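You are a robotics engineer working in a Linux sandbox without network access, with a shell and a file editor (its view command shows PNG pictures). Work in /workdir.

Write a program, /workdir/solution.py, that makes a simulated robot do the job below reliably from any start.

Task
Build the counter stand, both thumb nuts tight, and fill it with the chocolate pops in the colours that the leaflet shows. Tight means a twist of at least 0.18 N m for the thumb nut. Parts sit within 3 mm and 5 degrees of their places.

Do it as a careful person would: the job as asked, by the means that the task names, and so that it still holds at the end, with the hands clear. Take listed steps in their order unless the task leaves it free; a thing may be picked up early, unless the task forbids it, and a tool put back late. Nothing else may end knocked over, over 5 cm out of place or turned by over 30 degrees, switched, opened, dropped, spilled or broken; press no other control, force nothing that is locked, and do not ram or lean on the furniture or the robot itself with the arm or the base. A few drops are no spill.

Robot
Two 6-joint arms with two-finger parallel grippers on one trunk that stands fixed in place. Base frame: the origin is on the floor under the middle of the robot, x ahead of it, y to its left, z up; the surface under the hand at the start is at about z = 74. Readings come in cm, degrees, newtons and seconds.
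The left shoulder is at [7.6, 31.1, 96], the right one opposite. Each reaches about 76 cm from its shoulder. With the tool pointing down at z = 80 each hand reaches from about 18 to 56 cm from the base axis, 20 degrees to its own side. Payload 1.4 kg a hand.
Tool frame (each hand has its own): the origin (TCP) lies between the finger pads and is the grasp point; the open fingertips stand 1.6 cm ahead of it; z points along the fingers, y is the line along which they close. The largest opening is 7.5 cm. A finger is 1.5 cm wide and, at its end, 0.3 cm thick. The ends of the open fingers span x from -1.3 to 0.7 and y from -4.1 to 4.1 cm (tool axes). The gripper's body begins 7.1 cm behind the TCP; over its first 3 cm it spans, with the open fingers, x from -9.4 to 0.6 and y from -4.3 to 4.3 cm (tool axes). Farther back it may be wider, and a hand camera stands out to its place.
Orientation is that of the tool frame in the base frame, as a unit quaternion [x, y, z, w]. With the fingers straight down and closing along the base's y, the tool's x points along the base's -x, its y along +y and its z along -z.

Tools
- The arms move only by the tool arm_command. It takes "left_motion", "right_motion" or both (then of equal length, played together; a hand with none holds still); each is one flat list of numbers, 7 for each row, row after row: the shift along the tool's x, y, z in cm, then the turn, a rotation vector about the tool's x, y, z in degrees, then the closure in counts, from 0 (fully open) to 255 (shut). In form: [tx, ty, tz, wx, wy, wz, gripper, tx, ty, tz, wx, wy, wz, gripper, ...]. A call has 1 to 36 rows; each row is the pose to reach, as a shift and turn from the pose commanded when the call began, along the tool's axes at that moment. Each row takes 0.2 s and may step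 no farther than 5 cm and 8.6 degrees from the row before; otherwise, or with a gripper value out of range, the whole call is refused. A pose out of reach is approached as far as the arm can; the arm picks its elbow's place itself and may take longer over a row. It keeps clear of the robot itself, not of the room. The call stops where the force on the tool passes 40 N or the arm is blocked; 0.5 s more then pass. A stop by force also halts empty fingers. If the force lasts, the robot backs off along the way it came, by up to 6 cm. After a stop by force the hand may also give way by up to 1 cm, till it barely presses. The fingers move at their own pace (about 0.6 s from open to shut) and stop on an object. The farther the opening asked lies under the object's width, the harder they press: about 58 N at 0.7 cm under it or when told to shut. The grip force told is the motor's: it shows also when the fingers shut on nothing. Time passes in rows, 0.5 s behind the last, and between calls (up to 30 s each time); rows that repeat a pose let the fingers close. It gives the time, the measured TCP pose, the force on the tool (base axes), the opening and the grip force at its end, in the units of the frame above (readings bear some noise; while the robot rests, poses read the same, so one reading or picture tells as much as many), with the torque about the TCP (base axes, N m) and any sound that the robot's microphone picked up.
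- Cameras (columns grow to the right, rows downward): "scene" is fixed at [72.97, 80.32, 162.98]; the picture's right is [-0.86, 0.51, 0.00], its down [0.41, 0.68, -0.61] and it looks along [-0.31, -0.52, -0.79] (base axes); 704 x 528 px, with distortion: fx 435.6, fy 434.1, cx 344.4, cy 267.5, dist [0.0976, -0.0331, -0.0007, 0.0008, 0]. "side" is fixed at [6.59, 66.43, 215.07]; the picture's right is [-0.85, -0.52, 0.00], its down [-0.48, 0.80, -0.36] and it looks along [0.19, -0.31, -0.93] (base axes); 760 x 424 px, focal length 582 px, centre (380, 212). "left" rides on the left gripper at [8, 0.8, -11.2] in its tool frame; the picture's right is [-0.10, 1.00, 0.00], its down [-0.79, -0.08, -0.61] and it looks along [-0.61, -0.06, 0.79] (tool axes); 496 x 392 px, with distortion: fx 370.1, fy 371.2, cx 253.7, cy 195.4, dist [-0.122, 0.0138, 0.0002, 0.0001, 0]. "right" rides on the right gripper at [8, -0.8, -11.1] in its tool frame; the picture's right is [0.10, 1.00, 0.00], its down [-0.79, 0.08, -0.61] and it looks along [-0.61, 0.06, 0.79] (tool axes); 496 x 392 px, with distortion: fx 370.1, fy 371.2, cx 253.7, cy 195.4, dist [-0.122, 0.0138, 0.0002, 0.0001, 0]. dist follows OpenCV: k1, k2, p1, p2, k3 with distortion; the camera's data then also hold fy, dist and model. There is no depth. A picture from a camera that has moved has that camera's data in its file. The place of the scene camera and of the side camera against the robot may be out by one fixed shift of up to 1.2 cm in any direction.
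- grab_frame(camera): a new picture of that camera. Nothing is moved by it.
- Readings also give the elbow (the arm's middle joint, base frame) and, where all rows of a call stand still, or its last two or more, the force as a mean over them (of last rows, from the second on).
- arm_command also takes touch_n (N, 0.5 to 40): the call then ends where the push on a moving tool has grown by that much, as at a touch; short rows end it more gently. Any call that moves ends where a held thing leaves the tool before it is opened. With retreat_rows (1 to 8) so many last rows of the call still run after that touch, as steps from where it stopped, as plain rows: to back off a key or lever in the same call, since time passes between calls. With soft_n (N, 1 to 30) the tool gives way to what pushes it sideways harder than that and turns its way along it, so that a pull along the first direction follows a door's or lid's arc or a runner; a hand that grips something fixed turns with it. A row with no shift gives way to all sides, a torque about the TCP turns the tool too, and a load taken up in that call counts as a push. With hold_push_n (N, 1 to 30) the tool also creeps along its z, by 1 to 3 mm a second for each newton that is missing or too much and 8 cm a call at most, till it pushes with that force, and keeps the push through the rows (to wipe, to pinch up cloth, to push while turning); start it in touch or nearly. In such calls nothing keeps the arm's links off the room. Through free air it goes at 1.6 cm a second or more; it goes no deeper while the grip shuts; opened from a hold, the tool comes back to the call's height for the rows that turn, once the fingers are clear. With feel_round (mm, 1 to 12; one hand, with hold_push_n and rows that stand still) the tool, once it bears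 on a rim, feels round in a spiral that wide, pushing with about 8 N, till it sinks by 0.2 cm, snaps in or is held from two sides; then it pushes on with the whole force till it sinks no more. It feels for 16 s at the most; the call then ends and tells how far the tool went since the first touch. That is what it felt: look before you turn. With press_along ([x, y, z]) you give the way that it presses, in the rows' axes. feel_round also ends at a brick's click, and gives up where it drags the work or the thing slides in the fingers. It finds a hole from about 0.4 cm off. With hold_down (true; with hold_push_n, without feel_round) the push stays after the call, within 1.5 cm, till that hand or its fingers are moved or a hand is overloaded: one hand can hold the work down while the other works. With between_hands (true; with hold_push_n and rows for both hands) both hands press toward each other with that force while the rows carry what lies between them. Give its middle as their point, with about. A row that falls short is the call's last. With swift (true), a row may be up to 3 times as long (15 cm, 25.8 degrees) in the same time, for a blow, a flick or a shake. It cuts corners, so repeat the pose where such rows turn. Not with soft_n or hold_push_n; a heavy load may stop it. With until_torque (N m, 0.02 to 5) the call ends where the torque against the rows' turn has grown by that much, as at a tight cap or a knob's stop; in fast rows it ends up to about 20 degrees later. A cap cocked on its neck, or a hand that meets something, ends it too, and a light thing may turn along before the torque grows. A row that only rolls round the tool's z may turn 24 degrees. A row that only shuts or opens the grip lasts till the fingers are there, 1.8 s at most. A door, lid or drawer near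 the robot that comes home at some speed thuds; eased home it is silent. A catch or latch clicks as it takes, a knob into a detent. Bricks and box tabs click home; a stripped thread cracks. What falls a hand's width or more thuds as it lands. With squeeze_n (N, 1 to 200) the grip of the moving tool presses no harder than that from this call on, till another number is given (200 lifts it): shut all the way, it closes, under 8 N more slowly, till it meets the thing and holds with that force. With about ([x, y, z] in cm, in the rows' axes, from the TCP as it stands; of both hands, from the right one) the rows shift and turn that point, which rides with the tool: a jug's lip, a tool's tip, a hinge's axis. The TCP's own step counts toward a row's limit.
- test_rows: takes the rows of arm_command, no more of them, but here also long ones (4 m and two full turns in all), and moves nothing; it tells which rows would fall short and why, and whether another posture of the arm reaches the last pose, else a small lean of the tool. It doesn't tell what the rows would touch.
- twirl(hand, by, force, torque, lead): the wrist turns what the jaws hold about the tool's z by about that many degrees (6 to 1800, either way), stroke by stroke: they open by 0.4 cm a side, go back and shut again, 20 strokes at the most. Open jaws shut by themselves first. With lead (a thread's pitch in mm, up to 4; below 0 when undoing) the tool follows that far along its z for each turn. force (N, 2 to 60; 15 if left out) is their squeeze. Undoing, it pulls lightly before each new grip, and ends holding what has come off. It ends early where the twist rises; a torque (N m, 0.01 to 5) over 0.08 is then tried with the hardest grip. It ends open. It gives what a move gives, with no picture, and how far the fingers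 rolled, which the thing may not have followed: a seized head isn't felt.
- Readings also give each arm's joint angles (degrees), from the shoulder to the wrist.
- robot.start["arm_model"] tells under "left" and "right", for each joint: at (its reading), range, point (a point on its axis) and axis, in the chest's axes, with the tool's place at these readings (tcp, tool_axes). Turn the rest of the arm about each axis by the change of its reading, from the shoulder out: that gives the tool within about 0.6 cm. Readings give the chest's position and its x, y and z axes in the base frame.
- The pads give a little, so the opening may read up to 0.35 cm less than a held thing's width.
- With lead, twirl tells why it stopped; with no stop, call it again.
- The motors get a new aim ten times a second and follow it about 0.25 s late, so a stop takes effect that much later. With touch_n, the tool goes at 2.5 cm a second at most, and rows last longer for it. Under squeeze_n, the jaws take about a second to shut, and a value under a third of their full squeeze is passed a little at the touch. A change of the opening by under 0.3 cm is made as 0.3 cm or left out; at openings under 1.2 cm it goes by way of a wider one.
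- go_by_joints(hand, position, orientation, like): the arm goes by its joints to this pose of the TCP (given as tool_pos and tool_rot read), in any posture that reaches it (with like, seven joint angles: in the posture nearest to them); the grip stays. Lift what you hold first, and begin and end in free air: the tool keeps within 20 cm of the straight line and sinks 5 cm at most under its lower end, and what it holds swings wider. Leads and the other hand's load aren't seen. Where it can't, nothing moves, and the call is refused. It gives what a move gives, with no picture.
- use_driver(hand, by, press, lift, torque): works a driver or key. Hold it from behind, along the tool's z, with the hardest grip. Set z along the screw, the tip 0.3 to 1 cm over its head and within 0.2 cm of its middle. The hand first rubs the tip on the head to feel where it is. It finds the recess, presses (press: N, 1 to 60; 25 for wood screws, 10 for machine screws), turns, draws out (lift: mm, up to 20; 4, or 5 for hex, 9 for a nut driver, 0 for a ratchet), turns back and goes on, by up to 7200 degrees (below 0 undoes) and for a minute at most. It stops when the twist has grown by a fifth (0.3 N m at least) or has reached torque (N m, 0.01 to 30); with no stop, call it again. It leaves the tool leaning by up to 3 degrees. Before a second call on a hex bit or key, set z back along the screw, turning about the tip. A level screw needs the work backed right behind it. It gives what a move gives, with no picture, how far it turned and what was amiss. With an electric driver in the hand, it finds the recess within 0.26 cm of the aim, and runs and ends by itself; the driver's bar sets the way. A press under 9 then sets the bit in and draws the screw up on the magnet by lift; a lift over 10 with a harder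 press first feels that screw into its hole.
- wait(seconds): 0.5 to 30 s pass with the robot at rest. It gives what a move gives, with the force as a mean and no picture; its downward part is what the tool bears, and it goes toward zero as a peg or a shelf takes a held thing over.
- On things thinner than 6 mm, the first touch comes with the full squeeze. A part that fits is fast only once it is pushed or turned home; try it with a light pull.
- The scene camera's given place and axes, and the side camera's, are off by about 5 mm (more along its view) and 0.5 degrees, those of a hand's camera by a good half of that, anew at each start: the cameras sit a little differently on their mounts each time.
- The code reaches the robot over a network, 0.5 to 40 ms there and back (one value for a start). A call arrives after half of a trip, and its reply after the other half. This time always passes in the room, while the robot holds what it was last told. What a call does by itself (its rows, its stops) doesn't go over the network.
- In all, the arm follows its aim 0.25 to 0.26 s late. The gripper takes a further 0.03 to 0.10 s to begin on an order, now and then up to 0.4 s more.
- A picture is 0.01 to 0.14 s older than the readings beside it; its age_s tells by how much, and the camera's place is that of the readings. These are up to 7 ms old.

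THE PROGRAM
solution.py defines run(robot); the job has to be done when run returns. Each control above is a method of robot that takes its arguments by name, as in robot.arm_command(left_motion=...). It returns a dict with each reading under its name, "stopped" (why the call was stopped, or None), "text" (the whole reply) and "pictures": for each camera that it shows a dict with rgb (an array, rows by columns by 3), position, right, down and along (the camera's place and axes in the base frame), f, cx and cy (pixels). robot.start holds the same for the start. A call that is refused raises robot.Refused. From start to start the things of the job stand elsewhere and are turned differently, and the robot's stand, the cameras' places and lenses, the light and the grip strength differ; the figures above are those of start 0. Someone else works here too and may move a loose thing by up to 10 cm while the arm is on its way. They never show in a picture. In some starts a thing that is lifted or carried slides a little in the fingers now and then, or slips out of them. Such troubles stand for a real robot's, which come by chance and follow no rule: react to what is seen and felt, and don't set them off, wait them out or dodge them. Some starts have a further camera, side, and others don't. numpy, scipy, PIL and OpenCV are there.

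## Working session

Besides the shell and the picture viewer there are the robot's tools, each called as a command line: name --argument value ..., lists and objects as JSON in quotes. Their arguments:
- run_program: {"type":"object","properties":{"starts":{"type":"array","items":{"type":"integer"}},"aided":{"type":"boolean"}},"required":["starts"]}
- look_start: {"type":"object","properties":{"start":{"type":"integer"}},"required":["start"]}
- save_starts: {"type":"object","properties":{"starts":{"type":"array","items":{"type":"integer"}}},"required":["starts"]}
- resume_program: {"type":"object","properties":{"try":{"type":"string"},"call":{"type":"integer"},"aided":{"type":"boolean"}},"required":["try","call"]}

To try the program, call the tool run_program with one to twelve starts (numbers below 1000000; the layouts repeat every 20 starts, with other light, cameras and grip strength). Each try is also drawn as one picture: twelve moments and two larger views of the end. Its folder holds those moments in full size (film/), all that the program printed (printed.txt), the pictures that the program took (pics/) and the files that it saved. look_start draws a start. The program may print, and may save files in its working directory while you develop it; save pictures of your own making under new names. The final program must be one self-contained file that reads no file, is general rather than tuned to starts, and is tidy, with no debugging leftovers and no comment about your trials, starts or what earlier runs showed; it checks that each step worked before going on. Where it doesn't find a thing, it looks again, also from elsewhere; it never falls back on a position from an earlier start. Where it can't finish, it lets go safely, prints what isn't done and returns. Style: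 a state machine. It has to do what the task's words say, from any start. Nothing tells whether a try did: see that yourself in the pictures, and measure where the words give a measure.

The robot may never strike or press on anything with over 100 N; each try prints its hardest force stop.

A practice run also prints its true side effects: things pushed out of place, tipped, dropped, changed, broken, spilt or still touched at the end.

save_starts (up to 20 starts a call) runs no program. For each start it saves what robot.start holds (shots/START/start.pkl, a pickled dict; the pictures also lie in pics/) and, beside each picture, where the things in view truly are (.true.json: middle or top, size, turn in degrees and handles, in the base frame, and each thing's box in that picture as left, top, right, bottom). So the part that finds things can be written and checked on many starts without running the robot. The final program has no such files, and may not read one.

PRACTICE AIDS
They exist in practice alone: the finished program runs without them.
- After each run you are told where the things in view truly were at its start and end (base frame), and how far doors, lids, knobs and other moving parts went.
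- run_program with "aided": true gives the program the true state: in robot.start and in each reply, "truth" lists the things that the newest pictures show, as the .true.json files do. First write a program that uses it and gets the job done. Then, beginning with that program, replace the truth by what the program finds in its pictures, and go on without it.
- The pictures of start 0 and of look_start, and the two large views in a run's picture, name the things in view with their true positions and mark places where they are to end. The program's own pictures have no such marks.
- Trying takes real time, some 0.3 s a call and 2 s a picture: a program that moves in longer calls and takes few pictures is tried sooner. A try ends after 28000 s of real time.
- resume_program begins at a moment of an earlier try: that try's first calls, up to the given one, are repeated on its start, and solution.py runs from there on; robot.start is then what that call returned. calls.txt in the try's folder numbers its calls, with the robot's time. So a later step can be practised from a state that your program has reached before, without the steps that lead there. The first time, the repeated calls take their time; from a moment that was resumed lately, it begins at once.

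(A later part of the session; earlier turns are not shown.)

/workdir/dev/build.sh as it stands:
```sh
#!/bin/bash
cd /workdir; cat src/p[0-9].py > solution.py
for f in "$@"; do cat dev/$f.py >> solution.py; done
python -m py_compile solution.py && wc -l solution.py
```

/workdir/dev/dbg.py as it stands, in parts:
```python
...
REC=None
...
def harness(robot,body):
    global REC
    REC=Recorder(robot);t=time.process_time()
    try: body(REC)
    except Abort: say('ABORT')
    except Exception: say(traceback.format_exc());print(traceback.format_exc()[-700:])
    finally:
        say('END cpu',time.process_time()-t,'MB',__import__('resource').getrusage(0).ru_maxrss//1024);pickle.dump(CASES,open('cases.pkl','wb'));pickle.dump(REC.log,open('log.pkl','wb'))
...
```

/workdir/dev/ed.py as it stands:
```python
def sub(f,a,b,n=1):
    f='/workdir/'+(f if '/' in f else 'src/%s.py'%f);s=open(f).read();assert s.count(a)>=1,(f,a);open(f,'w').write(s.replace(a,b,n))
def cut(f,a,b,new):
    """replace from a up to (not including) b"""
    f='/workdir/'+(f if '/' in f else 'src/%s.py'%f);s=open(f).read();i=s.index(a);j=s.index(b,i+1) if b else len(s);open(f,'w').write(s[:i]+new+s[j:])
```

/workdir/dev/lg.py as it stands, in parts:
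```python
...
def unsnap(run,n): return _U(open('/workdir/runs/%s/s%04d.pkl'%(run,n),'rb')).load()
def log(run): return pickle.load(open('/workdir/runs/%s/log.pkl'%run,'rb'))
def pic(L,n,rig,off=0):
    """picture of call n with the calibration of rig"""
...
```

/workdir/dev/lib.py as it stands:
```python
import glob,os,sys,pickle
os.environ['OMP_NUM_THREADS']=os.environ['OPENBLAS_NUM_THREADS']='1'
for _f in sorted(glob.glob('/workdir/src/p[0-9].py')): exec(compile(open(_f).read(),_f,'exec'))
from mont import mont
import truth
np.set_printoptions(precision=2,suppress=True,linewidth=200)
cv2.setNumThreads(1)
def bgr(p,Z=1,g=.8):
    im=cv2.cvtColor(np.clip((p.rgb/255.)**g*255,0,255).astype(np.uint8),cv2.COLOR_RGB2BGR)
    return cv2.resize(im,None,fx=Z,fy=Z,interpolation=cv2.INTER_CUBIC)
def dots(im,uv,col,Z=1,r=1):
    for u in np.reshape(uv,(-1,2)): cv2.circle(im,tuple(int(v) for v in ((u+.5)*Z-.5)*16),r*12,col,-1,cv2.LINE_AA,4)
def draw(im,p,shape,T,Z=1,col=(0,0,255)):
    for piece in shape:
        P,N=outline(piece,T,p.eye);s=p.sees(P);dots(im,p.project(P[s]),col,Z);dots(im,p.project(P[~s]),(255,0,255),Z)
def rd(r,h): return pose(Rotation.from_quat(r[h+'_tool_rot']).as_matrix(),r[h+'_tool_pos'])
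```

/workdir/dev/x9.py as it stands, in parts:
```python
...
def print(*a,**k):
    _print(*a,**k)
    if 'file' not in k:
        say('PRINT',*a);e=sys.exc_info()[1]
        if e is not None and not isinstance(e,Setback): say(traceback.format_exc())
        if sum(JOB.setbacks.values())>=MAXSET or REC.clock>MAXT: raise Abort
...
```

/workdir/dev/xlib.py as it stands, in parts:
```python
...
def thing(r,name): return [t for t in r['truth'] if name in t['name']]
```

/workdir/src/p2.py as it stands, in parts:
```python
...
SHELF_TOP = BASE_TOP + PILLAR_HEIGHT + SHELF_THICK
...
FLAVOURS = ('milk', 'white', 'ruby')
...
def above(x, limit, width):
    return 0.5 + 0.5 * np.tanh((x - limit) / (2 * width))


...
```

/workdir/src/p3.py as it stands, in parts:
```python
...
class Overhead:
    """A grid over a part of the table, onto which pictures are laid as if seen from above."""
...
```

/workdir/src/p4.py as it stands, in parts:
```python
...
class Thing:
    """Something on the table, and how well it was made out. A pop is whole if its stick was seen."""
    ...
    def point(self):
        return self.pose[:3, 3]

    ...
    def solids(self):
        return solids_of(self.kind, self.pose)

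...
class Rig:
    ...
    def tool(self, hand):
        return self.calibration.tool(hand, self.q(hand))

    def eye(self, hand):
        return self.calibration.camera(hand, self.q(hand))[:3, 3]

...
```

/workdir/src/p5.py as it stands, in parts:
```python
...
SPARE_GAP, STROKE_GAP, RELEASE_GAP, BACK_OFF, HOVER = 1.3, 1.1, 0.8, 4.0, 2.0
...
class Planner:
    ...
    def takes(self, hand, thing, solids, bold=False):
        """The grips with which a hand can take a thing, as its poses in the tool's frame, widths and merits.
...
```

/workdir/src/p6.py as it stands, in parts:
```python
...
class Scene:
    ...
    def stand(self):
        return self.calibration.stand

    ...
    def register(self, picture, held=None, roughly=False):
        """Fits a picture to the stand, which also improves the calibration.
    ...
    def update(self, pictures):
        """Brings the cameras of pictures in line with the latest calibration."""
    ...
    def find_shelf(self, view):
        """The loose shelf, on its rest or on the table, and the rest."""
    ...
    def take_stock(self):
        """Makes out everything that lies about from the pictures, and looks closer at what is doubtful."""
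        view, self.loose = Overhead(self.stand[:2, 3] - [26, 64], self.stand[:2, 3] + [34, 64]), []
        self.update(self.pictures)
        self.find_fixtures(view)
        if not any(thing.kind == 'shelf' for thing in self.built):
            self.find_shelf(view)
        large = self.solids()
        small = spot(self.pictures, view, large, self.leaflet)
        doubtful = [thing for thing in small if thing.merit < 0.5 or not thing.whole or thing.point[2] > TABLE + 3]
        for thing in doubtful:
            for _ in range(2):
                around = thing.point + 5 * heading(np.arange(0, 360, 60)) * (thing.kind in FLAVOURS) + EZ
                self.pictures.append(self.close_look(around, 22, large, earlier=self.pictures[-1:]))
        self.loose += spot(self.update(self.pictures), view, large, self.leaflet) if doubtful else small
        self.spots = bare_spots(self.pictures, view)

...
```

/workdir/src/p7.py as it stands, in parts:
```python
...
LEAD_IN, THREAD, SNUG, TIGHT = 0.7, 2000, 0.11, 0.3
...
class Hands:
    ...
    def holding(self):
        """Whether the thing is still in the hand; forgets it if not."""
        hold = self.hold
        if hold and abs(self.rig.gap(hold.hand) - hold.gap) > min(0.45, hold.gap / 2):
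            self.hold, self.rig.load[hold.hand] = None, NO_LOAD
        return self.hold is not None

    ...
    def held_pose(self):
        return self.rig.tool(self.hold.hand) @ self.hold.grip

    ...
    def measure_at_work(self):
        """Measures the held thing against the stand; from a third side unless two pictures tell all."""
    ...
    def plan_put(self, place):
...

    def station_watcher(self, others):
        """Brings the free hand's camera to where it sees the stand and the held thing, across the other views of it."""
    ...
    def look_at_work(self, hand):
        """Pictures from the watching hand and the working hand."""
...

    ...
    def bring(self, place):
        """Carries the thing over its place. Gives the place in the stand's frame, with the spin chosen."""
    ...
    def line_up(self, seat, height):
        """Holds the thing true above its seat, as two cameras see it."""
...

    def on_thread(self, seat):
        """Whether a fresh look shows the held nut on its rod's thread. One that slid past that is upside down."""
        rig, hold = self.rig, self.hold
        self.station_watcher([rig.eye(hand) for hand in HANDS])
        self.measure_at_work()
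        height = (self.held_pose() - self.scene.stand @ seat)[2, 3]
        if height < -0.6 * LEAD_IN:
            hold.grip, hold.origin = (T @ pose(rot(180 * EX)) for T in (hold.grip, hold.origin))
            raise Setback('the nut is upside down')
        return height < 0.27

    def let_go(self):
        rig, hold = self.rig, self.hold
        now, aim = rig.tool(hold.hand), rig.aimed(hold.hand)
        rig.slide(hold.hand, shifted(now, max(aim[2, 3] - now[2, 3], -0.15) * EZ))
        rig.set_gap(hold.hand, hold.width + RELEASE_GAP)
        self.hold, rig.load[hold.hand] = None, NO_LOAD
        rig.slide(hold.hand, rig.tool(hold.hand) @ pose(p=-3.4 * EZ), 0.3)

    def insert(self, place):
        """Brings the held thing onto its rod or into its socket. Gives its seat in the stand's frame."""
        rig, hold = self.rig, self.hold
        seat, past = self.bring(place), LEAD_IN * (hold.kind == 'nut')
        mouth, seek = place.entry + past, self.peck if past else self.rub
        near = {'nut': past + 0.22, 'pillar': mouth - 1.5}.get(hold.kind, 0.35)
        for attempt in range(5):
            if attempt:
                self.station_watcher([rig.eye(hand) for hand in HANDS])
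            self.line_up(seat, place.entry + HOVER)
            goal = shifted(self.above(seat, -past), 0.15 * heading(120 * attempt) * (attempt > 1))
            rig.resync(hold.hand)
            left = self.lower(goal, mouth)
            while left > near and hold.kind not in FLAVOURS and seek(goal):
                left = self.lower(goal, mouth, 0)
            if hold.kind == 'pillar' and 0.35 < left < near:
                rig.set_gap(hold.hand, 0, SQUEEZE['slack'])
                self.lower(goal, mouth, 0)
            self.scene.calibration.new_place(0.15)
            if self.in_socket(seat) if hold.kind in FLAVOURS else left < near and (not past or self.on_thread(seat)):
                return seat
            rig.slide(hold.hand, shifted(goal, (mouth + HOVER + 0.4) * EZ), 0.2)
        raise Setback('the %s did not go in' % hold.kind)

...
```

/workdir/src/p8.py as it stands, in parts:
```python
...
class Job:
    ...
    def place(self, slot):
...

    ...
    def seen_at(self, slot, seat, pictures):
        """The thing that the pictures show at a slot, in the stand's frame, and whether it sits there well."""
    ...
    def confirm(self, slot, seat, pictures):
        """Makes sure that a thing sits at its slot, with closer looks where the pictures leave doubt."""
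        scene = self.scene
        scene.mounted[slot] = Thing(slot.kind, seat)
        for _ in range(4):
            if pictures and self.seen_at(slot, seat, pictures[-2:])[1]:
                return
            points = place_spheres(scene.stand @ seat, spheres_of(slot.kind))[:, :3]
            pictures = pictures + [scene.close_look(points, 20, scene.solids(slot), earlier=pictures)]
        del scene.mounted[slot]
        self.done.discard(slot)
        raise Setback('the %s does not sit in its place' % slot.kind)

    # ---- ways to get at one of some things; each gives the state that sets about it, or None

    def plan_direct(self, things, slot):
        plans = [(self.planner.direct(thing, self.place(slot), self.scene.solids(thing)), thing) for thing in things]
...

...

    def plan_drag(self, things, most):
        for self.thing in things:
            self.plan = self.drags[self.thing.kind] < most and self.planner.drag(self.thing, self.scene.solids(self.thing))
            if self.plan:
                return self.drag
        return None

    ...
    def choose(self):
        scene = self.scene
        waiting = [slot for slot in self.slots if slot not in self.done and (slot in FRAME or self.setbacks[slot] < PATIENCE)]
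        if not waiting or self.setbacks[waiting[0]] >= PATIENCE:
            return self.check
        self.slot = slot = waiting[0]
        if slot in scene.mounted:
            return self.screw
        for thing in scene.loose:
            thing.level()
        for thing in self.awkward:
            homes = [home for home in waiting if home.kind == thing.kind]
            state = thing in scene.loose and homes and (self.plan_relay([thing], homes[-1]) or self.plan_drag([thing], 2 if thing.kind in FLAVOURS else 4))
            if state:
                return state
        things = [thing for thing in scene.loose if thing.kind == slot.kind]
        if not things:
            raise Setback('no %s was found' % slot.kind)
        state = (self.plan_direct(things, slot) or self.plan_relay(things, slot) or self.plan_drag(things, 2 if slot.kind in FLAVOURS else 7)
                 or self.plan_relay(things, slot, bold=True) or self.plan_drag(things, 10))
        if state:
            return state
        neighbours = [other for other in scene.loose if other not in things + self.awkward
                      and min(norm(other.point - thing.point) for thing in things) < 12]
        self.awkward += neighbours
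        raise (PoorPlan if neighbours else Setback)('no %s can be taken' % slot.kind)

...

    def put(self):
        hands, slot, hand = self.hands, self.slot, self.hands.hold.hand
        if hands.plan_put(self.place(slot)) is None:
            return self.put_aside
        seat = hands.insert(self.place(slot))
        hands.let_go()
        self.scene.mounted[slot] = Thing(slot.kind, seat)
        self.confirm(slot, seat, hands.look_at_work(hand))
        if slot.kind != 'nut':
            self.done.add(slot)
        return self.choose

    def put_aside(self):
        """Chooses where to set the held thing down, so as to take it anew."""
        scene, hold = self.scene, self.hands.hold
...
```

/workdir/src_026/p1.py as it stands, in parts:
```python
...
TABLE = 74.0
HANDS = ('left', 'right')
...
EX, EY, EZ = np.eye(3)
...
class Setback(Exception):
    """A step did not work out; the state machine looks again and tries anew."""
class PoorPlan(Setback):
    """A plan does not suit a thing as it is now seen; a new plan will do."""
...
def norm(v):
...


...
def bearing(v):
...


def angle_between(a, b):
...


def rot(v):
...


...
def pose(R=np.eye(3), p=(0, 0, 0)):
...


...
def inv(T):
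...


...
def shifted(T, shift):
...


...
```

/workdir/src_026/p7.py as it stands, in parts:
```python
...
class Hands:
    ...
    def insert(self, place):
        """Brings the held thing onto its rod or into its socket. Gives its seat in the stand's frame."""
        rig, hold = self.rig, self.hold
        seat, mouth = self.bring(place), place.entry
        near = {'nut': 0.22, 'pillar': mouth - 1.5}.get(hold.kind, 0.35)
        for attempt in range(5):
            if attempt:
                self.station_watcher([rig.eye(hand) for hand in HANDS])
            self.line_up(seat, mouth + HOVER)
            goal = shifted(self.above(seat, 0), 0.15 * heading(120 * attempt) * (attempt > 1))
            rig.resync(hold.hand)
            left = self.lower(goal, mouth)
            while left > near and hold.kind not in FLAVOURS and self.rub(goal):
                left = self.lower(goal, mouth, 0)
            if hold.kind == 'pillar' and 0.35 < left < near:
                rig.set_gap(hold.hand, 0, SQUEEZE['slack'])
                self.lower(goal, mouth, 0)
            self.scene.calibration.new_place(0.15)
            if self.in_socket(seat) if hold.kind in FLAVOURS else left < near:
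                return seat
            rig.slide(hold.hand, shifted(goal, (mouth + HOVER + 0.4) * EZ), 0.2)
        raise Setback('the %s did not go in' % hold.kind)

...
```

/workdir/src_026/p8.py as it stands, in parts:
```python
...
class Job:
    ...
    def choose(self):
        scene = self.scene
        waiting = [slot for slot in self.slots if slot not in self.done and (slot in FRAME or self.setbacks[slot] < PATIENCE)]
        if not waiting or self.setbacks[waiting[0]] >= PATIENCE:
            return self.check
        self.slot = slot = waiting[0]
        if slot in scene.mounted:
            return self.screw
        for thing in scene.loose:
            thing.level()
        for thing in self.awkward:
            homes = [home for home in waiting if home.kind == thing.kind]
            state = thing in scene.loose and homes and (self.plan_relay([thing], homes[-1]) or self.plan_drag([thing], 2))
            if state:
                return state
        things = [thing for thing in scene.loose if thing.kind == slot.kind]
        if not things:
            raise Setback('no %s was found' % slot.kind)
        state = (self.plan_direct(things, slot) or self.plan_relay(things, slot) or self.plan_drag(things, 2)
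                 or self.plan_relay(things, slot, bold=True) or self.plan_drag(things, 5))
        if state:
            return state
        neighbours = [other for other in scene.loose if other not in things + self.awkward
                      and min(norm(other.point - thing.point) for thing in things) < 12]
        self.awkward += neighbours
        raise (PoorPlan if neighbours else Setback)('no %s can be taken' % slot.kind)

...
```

```bash
cd /workdir; awk -F'[[ ]' '$2>=1075 && $2<=1097' runs/029_start211/dbg.txt | cut -c1-150; ls runs/029_start211 | head -30; grep -E "^\[10(7[6-9]|8[0-9]|9[0-9])" runs/027_start211/dbg.txt | grep -v " cam " | cut -c1-170 | head -30
```

```text
[1075 1903s]  cam left reach 8 95 102 [ 0.    0.01  0.02  0.04  0.11 -0.06]
[1075 1903s]  refit nut [ 0.45 -0.   -0.04  0.03  0.11  0.05] 0.62
[1076 1905s]   slide left aim-now [-0.34  0.59 -0.35 -0.07 -0.07 -0.28] at [33.88 44.56 86.01] F [-1.  1. -0.]
[1077 1906s]   slide left aim-now [-0.34  0.25 -0.13 -0.1  -0.06 -0.19] at [33.87 44.52 85.39] F [-0. -2.  0.]
[1078 1907s]   slide left aim-now [-0.41  0.18 -0.08 -0.23 -0.07 -0.28] at [33.97 44.51 85.21] F [-0.  0.  0.]
[1079 1908s]   slide left aim-now [-0.54  0.26 -0.07 -0.28 -0.06 -0.41] at [33.92 44.5  85.1 ] F [ 0. -1. -1.]
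[1080 1909s]   slide left aim-now [-0.6   0.12 -0.06 -0.28 -0.05 -0.33] at [33.86 44.48 84.77] F [0. 0. 0.]
[1081 1910s]   slide left aim-now [-0.38  0.18  0.02 -0.31 -0.08 -0.33] at [33.87 44.53 84.52] F [ 0. -0. -1.]
[1082 1911s]   slide left aim-now [-0.43  0.4   0.02 -0.3  -0.16 -0.37] at [33.82 44.59 84.31] F [ 0. -1. -1.]
[1083 1912s]   slide left aim-now [-0.62  0.61 -0.   -0.37 -0.14 -0.23] at [33.89 44.51 83.92] F [ 2.  1. -1.]
[1084 1913s]   slide left aim-now [-0.56  0.83 -0.1  -0.39 -0.11 -0.43] at [33.86 44.48 83.87] F [ 0. -1. -2.]
[1085 1914s]   slide left aim-now [-0.59  1.17 -0.3  -0.43 -0.2  -0.64] at [33.88 44.58 83.83] F [0. 1. 1.]
[1086 1914s]   slide left aim-now [-0.65  1.51 -0.19 -0.49 -0.17 -0.83] at [33.9  44.49 83.77] F [-1.  1.  3.]
[1089 1918s]  cam right reach 19 210 384 [ 0.1   0.13  0.38  0.27 -0.07 -0.04]
[1090 1918s]  cam left reach 9 84 100 [-0.07 -0.04 -0.25 -0.12 -0.02  0.01]
[1090 1918s]  refit nut [-0.36 -0.75 -0.06 -0.   -0.    0.16] 0.36
[1090 1918s]  refit nut [-0.4  -2.01 -0.    0.01  0.    0.16] 0.44
[1091 1920s]   slide left aim-now [-0.    0.24 -0.05 -0.09  0.01 -0.23] at [33.99 44.47 83.86] F [-2.  1.  1.]
[1092 1921s]   gap left (np.float64(3.5999999999999996),) 3.54 0.00
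[1093 1923s]   slide left aim-now [-0.07  0.35 -0.09 -0.18  0.14 -0.02] at [33.1  45.44 86.89] F [ 1.  0. -1.]
[1095 1924s]  cam right reach 8 212 385 [ 0.05  0.08  0.15  0.12  0.   -0.05]
[1096 1924s]  cam left reach 8 98 100 [-0.14 -0.03 -0.27 -0.05 -0.04 -0.03]
[1096 1924s]  refit nut [ 0.23  0.23 -0.2  -0.11  0.1  -0.68] 0.86
calls.txt
cases.pkl
d1071_left.jpg
d1071_right.jpg
d1075_left.jpg
d1075_right.jpg
d1090_left.jpg
d1090_right.jpg
d1096_left.jpg
d1096_right.jpg
d1099_left.jpg
d1102_left.jpg
d1105_left.jpg
d1243_left.jpg
d1246_left.jpg
dbg.txt
film
film.png
log.pkl
pics
printed.txt
solution.py
[1076 1905s] a 11 158
[1081 1910s]  refit nut [-0.21  0.17  0.11 -0.03  0.01  0.05] 0.47
[1082 1912s]   slide left aim-now [-0.12 -0.26 -0.11 -0.08  0.09 -0.12] at [33.9  44.49 86.29] F [ 1. -0. -0.]
[1083 1913s]   slide left aim-now [ 0.15 -0.16 -0.13 -0.12  0.04 -0.05] at [33.89 44.59 85.44] F [-0. -1. -1.]
[1084 1914s]   slide left aim-now [ 0.31 -0.17 -0.27 -0.02  0.05 -0.07] at [33.75 44.58 85.06] F [-0. -0. -1.]
[1085 1915s]   slide left aim-now [ 0.43 -0.14 -0.28  0.07 -0.05 -0.04] at [33.7  44.68 84.79] F [0. 0. 0.]
[1086 1916s]   slide left aim-now [ 0.25  0.04 -0.27  0.04 -0.04  0.02] at [33.79 44.61 84.47] F [-0.  0. -1.]
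[1087 1917s]   slide left aim-now [ 0.19  0.15 -0.28  0.02 -0.04 -0.09] at [33.82 44.59 84.34] F [ 0. -0. -0.]
[1088 1918s]   slide left aim-now [ 0.14  0.27 -0.3   0.1  -0.04 -0.13] at [33.74 44.58 84.13] F [ 1. -0. -1.]
[1089 1919s]   slide left aim-now [ 0.02  0.49 -0.4   0.06 -0.01 -0.05] at [33.83 44.55 83.8 ] F [-0. -0.  0.]
[1089 1919s] in (array([  4.18, -12.47,   9.5 ]), 179, 75.0)
[1090 1920s]   slide left aim-now [ 0.06 -0.11  0.09  0.01 -0.   -0.06] at [33.82 44.56 83.81] F [-0.  0.  1.]
[1091 1921s]   gap left (np.float64(3.5999999999999996),) 3.54 0.10
[1092 1923s]   slide left aim-now [ 0.83  0.26 -0.08  0.03  0.32  0.14] at [32.4  45.79 86.38] F [-0. -0.  0.]
[1094 1924s] free (array([  4.18, -12.47,   9.  ]), 180, 75.0)
[1096 1930s]   slide left aim-now [ 0.57  0.21  0.06 -0.04  0.07  0.03] at [32.25 45.96 86.75] F [ 0. -0.  0.]
[1097 1931s]   gap left (3.9, 3) 3.84 0.00
```

```bash
cd /workdir/dev; cat > tmp.py <<'EOF'
from ed import *
cut('p7',"    def on_thread(self, seat):","    def let_go(self):",'''    def on_rod(self, seat):
        """Whether a look from a fresh side bears out that the held nut has come down over the end of its rod."""
        self.station_watcher([self.rig.eye(hand) for hand in HANDS])
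        self.measure_at_work()
        return (self.held_pose() - self.scene.stand @ seat)[2, 3] < 0.27

''')
sub('p7',"""        seat, past = self.bring(place), LEAD_IN * (hold.kind == 'nut')
        mouth, seek = place.entry + past, self.peck if past else self.rub
        near = {'nut': past + 0.22,""","""        seat, mouth, seek = self.bring(place), place.entry, self.peck if hold.kind == 'nut' else self.rub
        near = {'nut': 0.22,""")
sub('p7',"self.line_up(seat, place.entry + HOVER)","self.line_up(seat, mouth + HOVER)")
sub('p7',"self.above(seat, -past)","self.above(seat, 0)")
sub('p7',"left < near and (not past or self.on_thread(seat)):","left < near and (hold.kind != 'nut' or self.on_rod(seat)):")
sub('p8',"""        self.done.discard(slot)
        raise Setback('the %s does not sit""","""        self.done.discard(slot)
        sunk = shifted(seat, -LEAD_IN * EZ)
        if slot.kind == 'nut' and sunk[2, 3] > slot.z - 0.2 and self.seen_at(slot, sunk, pictures[-2:])[1]:
            scene.loose.append(Thing('nut', scene.stand @ sunk @ pose(rot(180 * EX))))
            raise PoorPlan('the nut slid past the thread, so it is upside down')
        raise Setback('the %s does not sit""")
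sub('p6',"""        view, self.loose = Overhead(self.stand[:2, 3] - [26, 64], self.stand[:2, 3] + [34, 64]), []
""","""        view = Overhead(self.stand[:2, 3] - [26, 64], self.stand[:2, 3] + [34, 64])
        self.loose = [thing for thing in self.loose if thing.kind == 'nut' and thing.point[2] > TABLE + SHELF_TOP]
""")
sub('p6','"""Makes out everything that lies about from the pictures, and looks closer at what is doubtful."""','"""Makes out everything that lies about, but for a nut left on a rod, and looks closer at what is doubtful."""')
EOF
python tmp.py; cd ..; sed -i "s/^wrap(Hands,'rub'.*/&\nwrap(Hands,'peck',lambda r,m,H,g:say('PECK',r,*_true(H)))\nwrap(Hands,'on_rod',lambda r,m,H,s:say('ONROD',bool(r),(H.held_pose()-H.scene.stand@s)[:3,3]))/" dev/x9.py; grep -c "PECK\|ONROD" dev/x9.py; python dev/lint.py 130; grep -n "def seen_at" -A8 src/p8.py | head -3; dev/build.sh dbg x9 w x12
```

```text
2
2576 lines; over 130 : 2 max 155
48:    def seen_at(self, slot, seat, pictures):
49-        """The thing that the pictures show at a slot, in the stand's frame, and whether it sits there well."""
50-        stand = self.scene.stand
2720 solution.py
```

resume_program --try "026_start211" --call 1065 --aided true

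```text
start 211: the program ran to its end; ended at 2362 s after 248 calls; force stops 0; side effects: none; picture: runs/030_start211/film.png
truly, at the start (base frame, cm): stand base middle [37.8, 32.0, 78.7], turned 90.0 degrees; stand shelf middle [25.6, 36.5, 76.6], turned -89.0 degrees; wooden pillar middle [54.4, 49.3, 76.5], turned 22.0 degrees; wooden pillar middle [53.3, -8.0, 76.5], turned 9.0 degrees; milk chocolate pop middle [68.9, 56.9, 74.9], turned -149.0 degrees; white chocolate pop middle [20.9, 13.5, 74.7], turned 92.0 degrees; ruby chocolate pop middle [52.1, 22.0, 74.9], turned 69.0 degrees; milk chocolate pop middle [54.8, 37.3, 74.9], turned -54.0 degrees; white chocolate pop middle [57.5, 72.5, 74.9], turned -173.0 degrees; ruby chocolate pop middle [40.8, -4.5, 74.9], turned -88.0 degrees; milk chocolate pop middle [23.8, 58.7, 74.9], turned 50.0 degrees; white chocolate pop middle [46.5, 78.0, 74.9], turned -135.0 degrees; ruby chocolate pop middle [53.5, 8.5, 74.9], turned -107.0 degrees; thumb nut middle [66.1, 67.6, 74.8], turned 139.0 degrees; thumb nut middle [24.2, -9.9, 74.8], turned -50.0 degrees; shelf rest middle [25.6, 36.5, 74.6], turned -89.0 degrees
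truly, at the end (base frame, cm): stand base middle [38.3, 31.8, 78.7], turned 91.0 degrees; stand shelf middle [34.2, 31.7, 82.6], turned -89.0 degrees; wooden pillar middle [34.2, 19.3, 78.7], turned 31.0 degrees; wooden pillar middle [33.9, 44.3, 78.7], turned 139.0 degrees; milk chocolate pop middle [68.9, 56.9, 74.9], turned -149.0 degrees; white chocolate pop middle [56.8, 54.1, 74.9], turned -113.0 degrees; ruby chocolate pop middle [52.1, 22.0, 74.9], turned 69.0 degrees; milk chocolate pop middle [54.8, 37.3, 74.9], turned -54.0 degrees; white chocolate pop middle [57.5, 72.5, 74.9], turned -173.0 degrees; ruby chocolate pop middle [40.8, -4.5, 74.9], turned -88.0 degrees; milk chocolate pop middle [23.8, 58.7, 74.9], turned 50.0 degrees; white chocolate pop middle [33.6, -14.9, 74.9], turned -158.0 degrees; ruby chocolate pop middle [53.5, 8.5, 74.9], turned -107.0 degrees; thumb nut middle [34.3, 19.3, 83.0], turned 21.0 degrees; thumb nut middle [33.9, 44.3, 83.0], turned -172.0 degrees; shelf rest middle [25.6, 36.5, 74.6], turned -89.0 degrees
put: the nut slid past the thread, so it is upside down
The stand is built and filled.
```

```bash
cd /workdir; grep -E "STATE|PRINT|PLAN|LOWER|PECK|ONROD|SEEN|MEAS|NUT|WIND" runs/030_start211/dbg.txt | cut -c1-170 | head -70
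```

```text
[1065 1884s] STATE put ('nut', 4.2, -12.5)
[1071 1900s]  MEAS [  4.06 -12.38  12.06] 5.5 TRUE (array([  3.98, -12.37,  12.1 ]), 179, 75.0)
[1075 1903s]  MEAS [  4.34 -12.59  12.27] 3.4 TRUE (array([  4.28, -12.58,  12.3 ]), 175, 75.0)
[1077 1903s]  MEAS [  4.29 -12.61  12.18] 6.8 TRUE (array([  4.28, -12.58,  12.3 ]), 175, 75.0)
[1079 1903s]  MEAS [  4.31 -12.6   12.21] 6.5 TRUE (array([  4.28, -12.58,  12.3 ]), 175, 75.0)
[1087 1913s] LOWER nut -0.29 mouth 0.50 [ 0.09  0.25 -0.08 -0.05 -0.04  0.29] [  4.15 -12.54   9.41] 0.3 TRUE (array([  4.18, -12.47,   9.5 ]), 169, 75.0)
[1091 1916s]  MEAS [  4.1  -12.46   9.51] 0.9 TRUE (array([  4.18, -12.37,   9.5 ]), 169, 75.0)
[1091 1916s] ONROD True [ 0.1  -0.04 -0.19]
[1097 1922s] SEEN nut [ 0.09 -0.12 -0.69] tilt 0.7 0.86 False TRUE (array([  4.28, -12.48,   9.  ]), 180, 76.0)
[1100 1926s] SEEN nut [ 0.08 -0.12 -0.73] tilt 1.3 0.86 False TRUE (array([  4.28, -12.48,   9.  ]), 180, 76.0)
[1103 1932s] SEEN nut [ 0.09 -0.11 -0.72] tilt 0.7 0.81 False TRUE (array([  4.28, -12.48,   9.  ]), 180, 76.0)
[1106 1936s] SEEN nut [ 0.1  -0.09 -0.71] tilt 0.9 0.73 False TRUE (array([  4.28, -12.48,   9.  ]), 180, 76.0)
[1109 1939s] SEEN nut [ 0.1  -0.08  0.04] tilt 0.7 0.77 True TRUE (array([  4.28, -12.48,   9.  ]), 180, 76.0)
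[1109 1939s] PRINT put: the nut slid past the thread, so it is upside down
[1109 1939s] STATE pick ('nut', 4.2, -12.5)
[1109 1939s] PLAN nut [34.03 44.34 83.  ] left 27.59 relay w 2.80 tilt 56 34
[1127 2002s]  MEAS [  4.12 -12.4   11.01] 177.9 TRUE (array([  4.38, -12.38,  11.7 ]), 180, 76.0)
[1127 2002s] STATE set_down ('nut', 4.2, -12.5)
[1131 2012s]  MEAS [ -7.13 -24.84   4.04] 90.2 TRUE (array([ -5.94, -25.1 ,   4.6 ]), 89, -98.0)
[1137 2018s] LOWER nut -0.17 mouth 0.00 [-0.02 -0.03 -0.1  -0.03  0.01  0.17] [ -6.9  -24.64   1.23] 90.0 TRUE (array([ -5.83, -24.8 ,   1.8 ]), 89, -98.0)
[1142 2023s] STATE pick ('nut', 4.2, -12.5)
[1142 2023s] PLAN nut [44.14 57.11 75.4 ] left 20.48  w 2.80 tilt 16 76
[1154 2039s]  MEAS [ -6.1  -25.18   3.69] 85.0 TRUE (array([ -5.74, -25.1 ,   3.7 ]), 90, -97.0)
[1154 2039s] STATE put ('nut', 4.2, -12.5)
[1159 2053s]  MEAS [  4.23 -12.4   12.89] 4.4 TRUE (array([  4.19, -12.27,  12.9 ]), 6, -152.0)
[1163 2056s]  MEAS [  4.13 -12.59  12.24] 1.2 TRUE (array([  4.08, -12.47,  12.2 ]), 2, -153.0)
[1171 2065s] LOWER nut 0.01 mouth 0.50 [ 0.09  0.71  0.37 -0.09 -0.01 -0.01] [  4.11 -12.5    9.72] 0.7 TRUE (array([  4.18, -12.47,   9.7 ]), 0, -154.0)
[1175 2072s]  MEAS [  4.21 -12.47   9.8 ] 1.6 TRUE (array([  4.18, -12.47,   9.7 ]), 0, -154.0)
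[1175 2072s] ONROD True [-0.01 -0.03  0.1 ]
[1181 2080s] SEEN nut [ 0.05 -0.08  0.03] tilt 1.1 0.81 True TRUE (array([  4.18, -12.47,   9.7 ]), 0, -154.0)
[1181 2080s] STATE screw ('nut', 4.2, -12.5)
[1186 2096s]  NUT 0.92 (array([  4.18, -12.47,   9.7 ]), 0, -154.0)
[1189 2099s]  NUT 0.89 (array([  4.18, -12.47,   9.7 ]), 0, -154.0)
[1196 2114s]  WIND False left 220 tilt 0
[1199 2122s]  NUT 0.79 (array([  4.28, -12.48,   9.7 ]), 0, -4.0)
[1206 2138s]  WIND False left 220 tilt 0
[1209 2145s]  NUT 0.72 (array([  4.28, -12.48,   9.6 ]), 0, 141.0)
[1215 2160s]  WIND False left 220 tilt 0
[1218 2168s]  NUT 0.65 (array([  4.28, -12.48,   9.5 ]), 0, -75.0)
[1224 2182s]  WIND False left 220 tilt 0
[1227 2189s]  NUT 0.57 (array([  4.28, -12.48,   9.4 ]), 0, 70.0)
[1234 2205s]  WIND False left 220 tilt 0
[1237 2213s]  NUT 0.51 (array([  4.28, -12.58,   9.4 ]), 0, -147.0)
[1245 2229s]  WIND False left 220 tilt 0
[1248 2237s]  NUT 0.42 (array([  4.28, -12.48,   9.3 ]), 0, -3.0)
[1255 2253s]  WIND False left 220 tilt 0
[1258 2260s]  NUT 0.34 (array([  4.28, -12.48,   9.2 ]), 0, 141.0)
[1265 2276s]  WIND False left 220 tilt 0
[1268 2284s]  NUT 0.28 (array([  4.18, -12.47,   9.1 ]), 0, -75.0)
[1275 2300s]  WIND False left 220 tilt 0
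[1278 2307s]  NUT 0.19 (array([  4.18, -12.47,   9.1 ]), 0, 69.0)
[1285 2322s]  WIND False left 220 tilt 0
[1288 2330s]  NUT 0.13 (array([  4.18, -12.57,   9.  ]), 0, -147.0)
[1302 2345s]  WIND True left 220 tilt 0
[1305 2347s]  NUT 0.17 (array([  4.18, -12.57,   9.  ]), 0, -172.0)
[1305 2347s] STATE check ('nut', 4.2, -12.5)
[1312 2359s] SEEN shelf [-0.03  0.01 -0.  ] tilt 0.7 0.82 True TRUE (array([4.1 , 0.03, 8.6 ]), 0, -89.0)
[1312 2359s] SEEN nut [ 0.05 -0.08 -0.  ] tilt 1.1 0.67 True TRUE (array([ 4.22, 12.43,  9.  ]), 0, 21.0)
[1312 2359s] SEEN nut [ 0.02 -0.09 -0.24] tilt 3.0 0.75 True TRUE (array([  4.18, -12.57,   9.  ]), 0, -172.0)
[1312 2359s] STATE finish ('nut', 4.2, -12.5)
[1313 2362s] PRINT The stand is built and filled.
```

```bash
cd /workdir/dev; cat > tmp.py <<'EOF'
from lg import *
import time
run='026_start201';L=log(run);j=unsnap(run,265);sc=j.scene;rig=j.rig
P=[]
for n in range(201,262):
    if L[n][0]=='grab_frame':
        p=pic(L,n,rig);sc.register(p);P.append(p)
rig.reply=[r for r in L[:266] if 'left_tool_pos' in r[2]][-1][2]
sc.pictures=sc.update(P);view=Overhead(sc.stand[:2,3]-[26,64],sc.stand[:2,3]+[34,64])
t=time.time();sc.find_shelf(view);print(time.time()-t)
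sh=[t for t in sc.loose if t.kind=='shelf'][0];print(sh.point,bearing(sh.pose[:3,0]),angle_between(sh.pose[:3,2],EZ),(inv(sc.stand)@sh.pose)[:3,3],[f.kind for f in sc.fixtures])
print([t for r in L[240:266] for t in r[2].get('truth') or [] if t['name'] in('stand shelf','stand base')][-2:])
print(j.plan_direct([sh],j.slot),j.plan and (j.plan.hand,j.plan.width,j.plan.merit,j.plan.grip))
for h in HANDS: a=j.planner.takes(h,sh,sc.solids(sh));print(h,len(a[0]),np.unique(a[1]),a[2].max(initial=-99))
EOF
python tmp.py
```

```text
1.19020676612854
[40.26 11.53 74.48] 3.3250618316113116 0.6586159805527404 [-9.13 -0.48  0.48] ['leaflet', 'rest', 'block', 'block']
[{'name': 'stand base', 'centre': [48.9, 12.3, 78.7], 'size': [30.0, 14.0, 9.4], 'yaw': -87.0, 'tilt': 0, 'foot_top_z': [74.0, 83.4]}, {'name': 'stand shelf', 'centre': [39.8, 11.3, 75.4], 'size': [29.6, 4.0, 2.8], 'yaw': -87.0, 'tilt': 0, 'foot_top_z': [74.0, 76.8]}]
<bound method Job.pick of <lib.Job object at 0x7f8ed47e42f0>> ('left', np.float64(1.4), np.float64(23.876142102244344), array([[-0.81,  0.47, -0.37, -0.56],
       [ 0.5 ,  0.87, -0.  , -2.34],
       [ 0.32, -0.18, -0.93,  2.96],
       [ 0.  ,  0.  ,  0.  ,  1.  ]]))
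left 498 [1.4] 1.4861569960951257
right 272 [1.4] 1.5854577365737068
```

```bash
cd /workdir; cat > dev/x12.py <<'EOF'
MAXSET=6;MAXT=9000
def body(robot):
    global JOB
    j=JOB=unsnap('026_start201',201);j.rig.reply=robot.start;REC.mark=REC.n
    j.slots=j.slots[:3]
    j.run(j.survey)
def run(robot): harness(robot,body)
EOF
dev/build.sh dbg x9 x12
```

```text
2718 solution.py
```

resume_program --try "026_start201" --call 201 --aided true

```text
start 201: the program ran to its end; ended at 436 s after 96 calls; force stops 0; side effects: none; picture: runs/031_start201/film.png
truly, at the start (base frame, cm): stand base middle [48.9, 12.3, 78.7], turned -87.0 degrees; stand shelf middle [34.6, 11.4, 76.6], turned -92.0 degrees; wooden pillar middle [63.1, 26.2, 76.5], turned 59.0 degrees; wooden pillar middle [43.1, -32.2, 76.5], turned 123.0 degrees; milk chocolate pop middle [31.3, 43.5, 74.9], turned -176.0 degrees; white chocolate pop middle [56.8, -11.0, 74.9], turned 146.0 degrees; ruby chocolate pop middle [33.7, -29.8, 74.9], turned -129.0 degrees; milk chocolate pop middle [58.7, 54.9, 74.9], turned -31.0 degrees; white chocolate pop middle [34.9, 31.8, 74.9], turned -109.0 degrees; ruby chocolate pop middle [35.8, -12.4, 74.9], turned 76.0 degrees; milk chocolate pop middle [61.1, 35.0, 74.9], turned -80.0 degrees; white chocolate pop middle [63.3, 13.1, 74.9], turned -41.0 degrees; ruby chocolate pop middle [63.3, -1.4, 74.9], turned -70.0 degrees; thumb nut middle [41.1, 54.9, 74.8], turned -143.0 degrees; thumb nut middle [45.4, -9.3, 74.8], turned 123.0 degrees; drying block middle [46.5, -22.5, 75.3], turned -90.0 degrees
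truly, at the end (base frame, cm): stand base middle [48.9, 12.3, 78.7], turned -87.0 degrees; stand shelf middle [53.1, 12.5, 82.6], turned -87.0 degrees; wooden pillar middle [52.4, 24.9, 78.7], turned 54.0 degrees; wooden pillar middle [53.9, 0.1, 78.7], turned -140.0 degrees; milk chocolate pop middle [31.3, 43.5, 74.9], turned -176.0 degrees; white chocolate pop middle [56.8, -11.0, 74.9], turned 146.0 degrees; ruby chocolate pop middle [33.7, -29.8, 74.9], turned -129.0 degrees; milk chocolate pop middle [58.7, 54.9, 74.9], turned -31.0 degrees; white chocolate pop middle [34.9, 31.8, 74.9], turned -109.0 degrees; ruby chocolate pop middle [35.8, -12.4, 74.9], turned 76.0 degrees; milk chocolate pop middle [61.1, 35.0, 74.9], turned -80.0 degrees; white chocolate pop middle [63.3, 13.1, 74.9], turned -41.0 degrees; ruby chocolate pop middle [63.3, -1.4, 74.9], turned -70.0 degrees; thumb nut middle [41.1, 54.9, 74.8], turned -143.0 degrees; thumb nut middle [45.4, -9.3, 74.8], turned 123.0 degrees; drying block middle [46.5, 42.5, 75.3], turned -90.0 degrees
The stand is built and filled.
```

```bash
cd /workdir; grep -E "STATE|PRINT|PLAN|LOWER|RUB|SEEN|MEAS|gap" runs/031_start201/dbg.txt | cut -c1-170 | head -50
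```

```text
[201 293s] STATE survey ('shelf', 4.2, 0.0)
[252 357s] STATE pick ('shelf', 4.2, 0.0)
[252 357s] PLAN shelf [40.23 11.58 74.5 ] left 23.79  w 1.40 tilt 21 21
[253 376s]   gap left (np.float64(2.7), 3) 2.70 0.10
[259 384s]   gap left (0, 40) 1.28 34.30
[262 387s]  MEAS [-9.67 -0.46  3.29] 1.4 TRUE (array([-9.63, -0.4 ,  4.1 ]), 1, -87.0)
[262 387s] STATE put ('shelf', 4.2, 0.0)
[267 396s]  MEAS [ 4.35 -0.13 12.88] 1.0 TRUE (array([ 4.3 , -0.13, 13.7 ]), 0, -87.0)
[282 410s] LOWER shelf 0.03 mouth 2.20 [ 0.08  0.17  0.05 -0.04  0.03 -0.03] [ 4.24 -0.04  7.73] 0.2 TRUE (array([ 4.2 , -0.02,  8.6 ]), 1, -87.0)
[284 412s]   gap left (np.float64(2.2),) 2.26 0.00
[288 415s] SEEN shelf [ 0.01 -0.01 -0.02] tilt 0.4 0.73 True TRUE (array([ 4.2 , -0.02,  8.6 ]), 0, -87.0)
[288 415s] STATE check ('shelf', 4.2, 0.0)
[289 417s]   gap left (0.4, 3) 0.46 0.00
[296 430s] SEEN shelf [-0.04  0.01  0.03] tilt 0.7 0.76 True TRUE (array([ 4.2 , -0.02,  8.6 ]), 0, -87.0)
[296 430s] STATE finish ('shelf', 4.2, 0.0)
[297 436s] PRINT The stand is built and filled.
```

```bash
cd /workdir; cat > dev/tmp.py <<'EOF'
import glob,re
for f in sorted(glob.glob('/workdir/runs/0*/dbg.txt')):
    L=open(f).read().splitlines();st=None;seen=[]
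    for i,l in enumerate(L):
        if ' STATE ' in l: st=l;seen=[]
        for k in('WATCH','MEAS','LOWER','slide'):
            if k in l: seen.append(k[0])
        if 'PRINT' in l and('left the' in l): print(f.split('/')[3],st and st[:45],'|',l[:14],''.join(seen)[:30],l[-62:-25])
EOF
python dev/tmp.py
```

```text
018_start121 [876 1401s] STATE put ('milk', -4.2, 10.8) | [893 1428s] PR MsMssssssss [893 1428s] PRINT pu
022_start148 [620 1008s] STATE pick ('nut', 4.2, -12.5) | [632 1036s] PR ssss [632 1036s] PRINT pi
022_start148 [1326 2100s] STATE put ('milk', -4.2, 10.8) | [1328 2109s] P  hing left the tool; the commanded pos
022_start151 [112 198s] STATE put ('pillar', 4.2, 12.5) | [113 203s] PRI  hing left the tool; the commanded pos
022_start151 [460 778s] STATE put ('nut', 4.2, -12.5) | [461 780s] PRI  hing left the tool; the commanded pos
022_start151 [880 1491s] STATE put ('ruby', -4.2, 0.0) | [881 1493s] PR  hing left the tool; the commanded pos
022_start151 [1133 1901s] STATE put ('ruby', 4.2, 8.100000 | [1135 1914s] P  hing left the tool; the commanded pos
022_start157 [1196 1884s] STATE put ('milk', -4.2, 10.8) | [1197 1890s] P  hing left the tool; the commanded pos
022_start158 [156 229s] STATE put ('pillar', 4.2, -12.5) | [159 239s] PRI  hing left the tool; the commanded pos
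024_start166 [671 1111s] STATE pick ('milk', 4.2, 2.7) | [680 1136s] PR s ck: stopped in row 6 (left hand): the
024_start166 [1145 1961s] STATE put ('white', -4.2, 5.4) | [1146 1964s] P  ut: stopped in row 7 (left hand): the
025_start182 [548 866s] STATE pick ('nut', 4.2, -12.5) | [560 888s] PRI s k: stopped in row 6 (right hand): the
025_start183 [677 1167s] STATE put ('white', 4.2, -2.7) | [681 1178s] PR s : stopped in row 12 (right hand): the
025_start183 [1054 1764s] STATE set_down ('white', -4.2, 5 | [1055 1770s] P  n: stopped in row 21 (left hand): the
025_start188 [946 1576s] STATE put ('milk', 4.2, 2.7) | [947 1579s] PR  t: stopped in row 11 (left hand): the
025_start190 [204 308s] STATE pick ('shelf', 4.2, 0.0) | [212 323s] PRI s ck: stopped in row 6 (left hand): the
025_start194 [844 1426s] STATE pick ('ruby', 4.2, 8.100000 | [853 1448s] PR s ck: stopped in row 5 (left hand): the
025_start194 [1125 1880s] STATE pick ('milk', -4.2, 10.8) | [1135 1897s] P sss ck: stopped in row 6 (left hand): the
026_start201 [191 273s] STATE put ('shelf', 4.2, 0.0) | [195 283s] PRI s ut: stopped in row 8 (left hand): the
026_start202 [233 362s] STATE put ('pillar', 4.2, -12.5) | [236 367s] PRI s t: stopped in row 5 (right hand): the
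```

```bash
cd /workdir/dev; cat > tmp.py <<'EOF'
from ed import *
cut('p8',"    def put(self):","        self.confirm(slot, seat, hands.look_at_work(hand))",'''    def put(self):
        """Puts the held thing in its place. One that slips out right over it may have fallen in, which recover looks into."""
        scene, hands, slot, hand, place = self.scene, self.hands, self.slot, self.hands.hold.hand, self.place(self.slot)
        if hands.plan_put(place) is None:
            return self.put_aside
        try:
            seat = hands.insert(place)
        except Setback:
            if not hands.holding() and norm((self.rig.tool(hand) - place.pose)[:2, 3]) < 4:
                scene.mounted[slot] = Thing(slot.kind, inv(scene.stand) @ place.pose)
            raise
        hands.let_go()
        scene.mounted[slot] = Thing(slot.kind, seat)
''')
EOF
python tmp.py; cd ..; python dev/lint.py 130; awk 'length>130{print FILENAME": "FNR": "length}' src/p*.py; dev/build.sh dbg x9; (cd dev; timeout 400 python dry.py 3 2>&1 | tail -5) & (cd dev; timeout 500 python seq.py 1 2>&1 | tail -14); wait
```

```text
2582 lines; over 130 : 2 max 155
src/p8.py: 138: 155
src/p8.py: 144: 141
2717 solution.py
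The stand is built and filled.
3 robot s 915 cpu 62
161 14 p40 p39 s38 n36 n34 r34 w35 m35 r31 w3 m34 r24 R44 w35 m34 | had 1 15s
163 14 p40 p39 s40 n36 n32 r37 r34 w28 m37 w25 m32 R47 m37 R43 w34 r30 | had 1 24s
169 14 R43 p38 p38 s23 n35 n34 r36 w39 m36 r34 w33 m27 r33 R42 w33 R42 m37 | had 3 22s
172 14 p41 p40 s39 n36 n35 r31 w32 m30 r26 w30 R42 m36 r27 R44 m37 R40 w36 | had 3 24s
177 14 R45 D D p40 p39 s35 n35 n35 r36 w39 m35 r30 w31 m26 R34 r25 w30 m30 | had 2 27s
179 14 p40 p40 s38 n35 n35 r36 w35 m37 r30 w32 m27 r30 w17 m29 | had 0 14s
183 14 p40 p39 s40 n36 n32 r37 r34 w26 m37 w25 m33 R45 m37 R45 w36 r30 | had 2 24s
185 14 D R42 p40 p40 s39 n35 n36 r35 m36 w11 r31 m37 R44 w36 R49 r37 m32 R43 w36 | had 4 33s
187 14 p40 p39 s38 n34 n35 r37 w35 m34 r35 m33 w34 r35 R45 w35 m29 | had 1 14s
190 14 R48 p40 p39 s37 n36 n35 r36 w35 m34 r32 m34 w37 r32 w23 m31 | had 1 18s
193 14 p40 p38 s40 n36 n33 r34 r25 w37 m28 w18 m28 m22 R41 w31 R44 r37 | had 3 22s
195 14 p40 p39 s38 n35 n35 r32 w39 m39 r12 w37 m35 r23 w30 m34 | had 0 13s
```

```bash
cd /workdir/dev; cat > tmp.py <<'EOF'
from ed import *
sub('p8',"self.plan_drag([thing], 2 if thing.kind in FLAVOURS else 4))","self.plan_drag([thing], 1))")
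sub('p8',"self.plan_drag(things, 2 if slot.kind in FLAVOURS else 7)","self.plan_drag(things, 2)")
sub('p8',"self.plan_drag(things, 10))","self.plan_drag(things, 3))")
sub('p8',"""    def plan_drag(self, things, most):
        for self.thing in things:
""","""    def plan_drag(self, things, rounds):
        for self.thing in things:
            most = rounds * (2 if self.thing.kind in FLAVOURS else 4)
""")
EOF
python tmp.py; cd ..; python dev/lint.py 130; dev/build.sh dbg x9
```

```text
2583 lines; over 130 : 0 max 130
2718 solution.py
```

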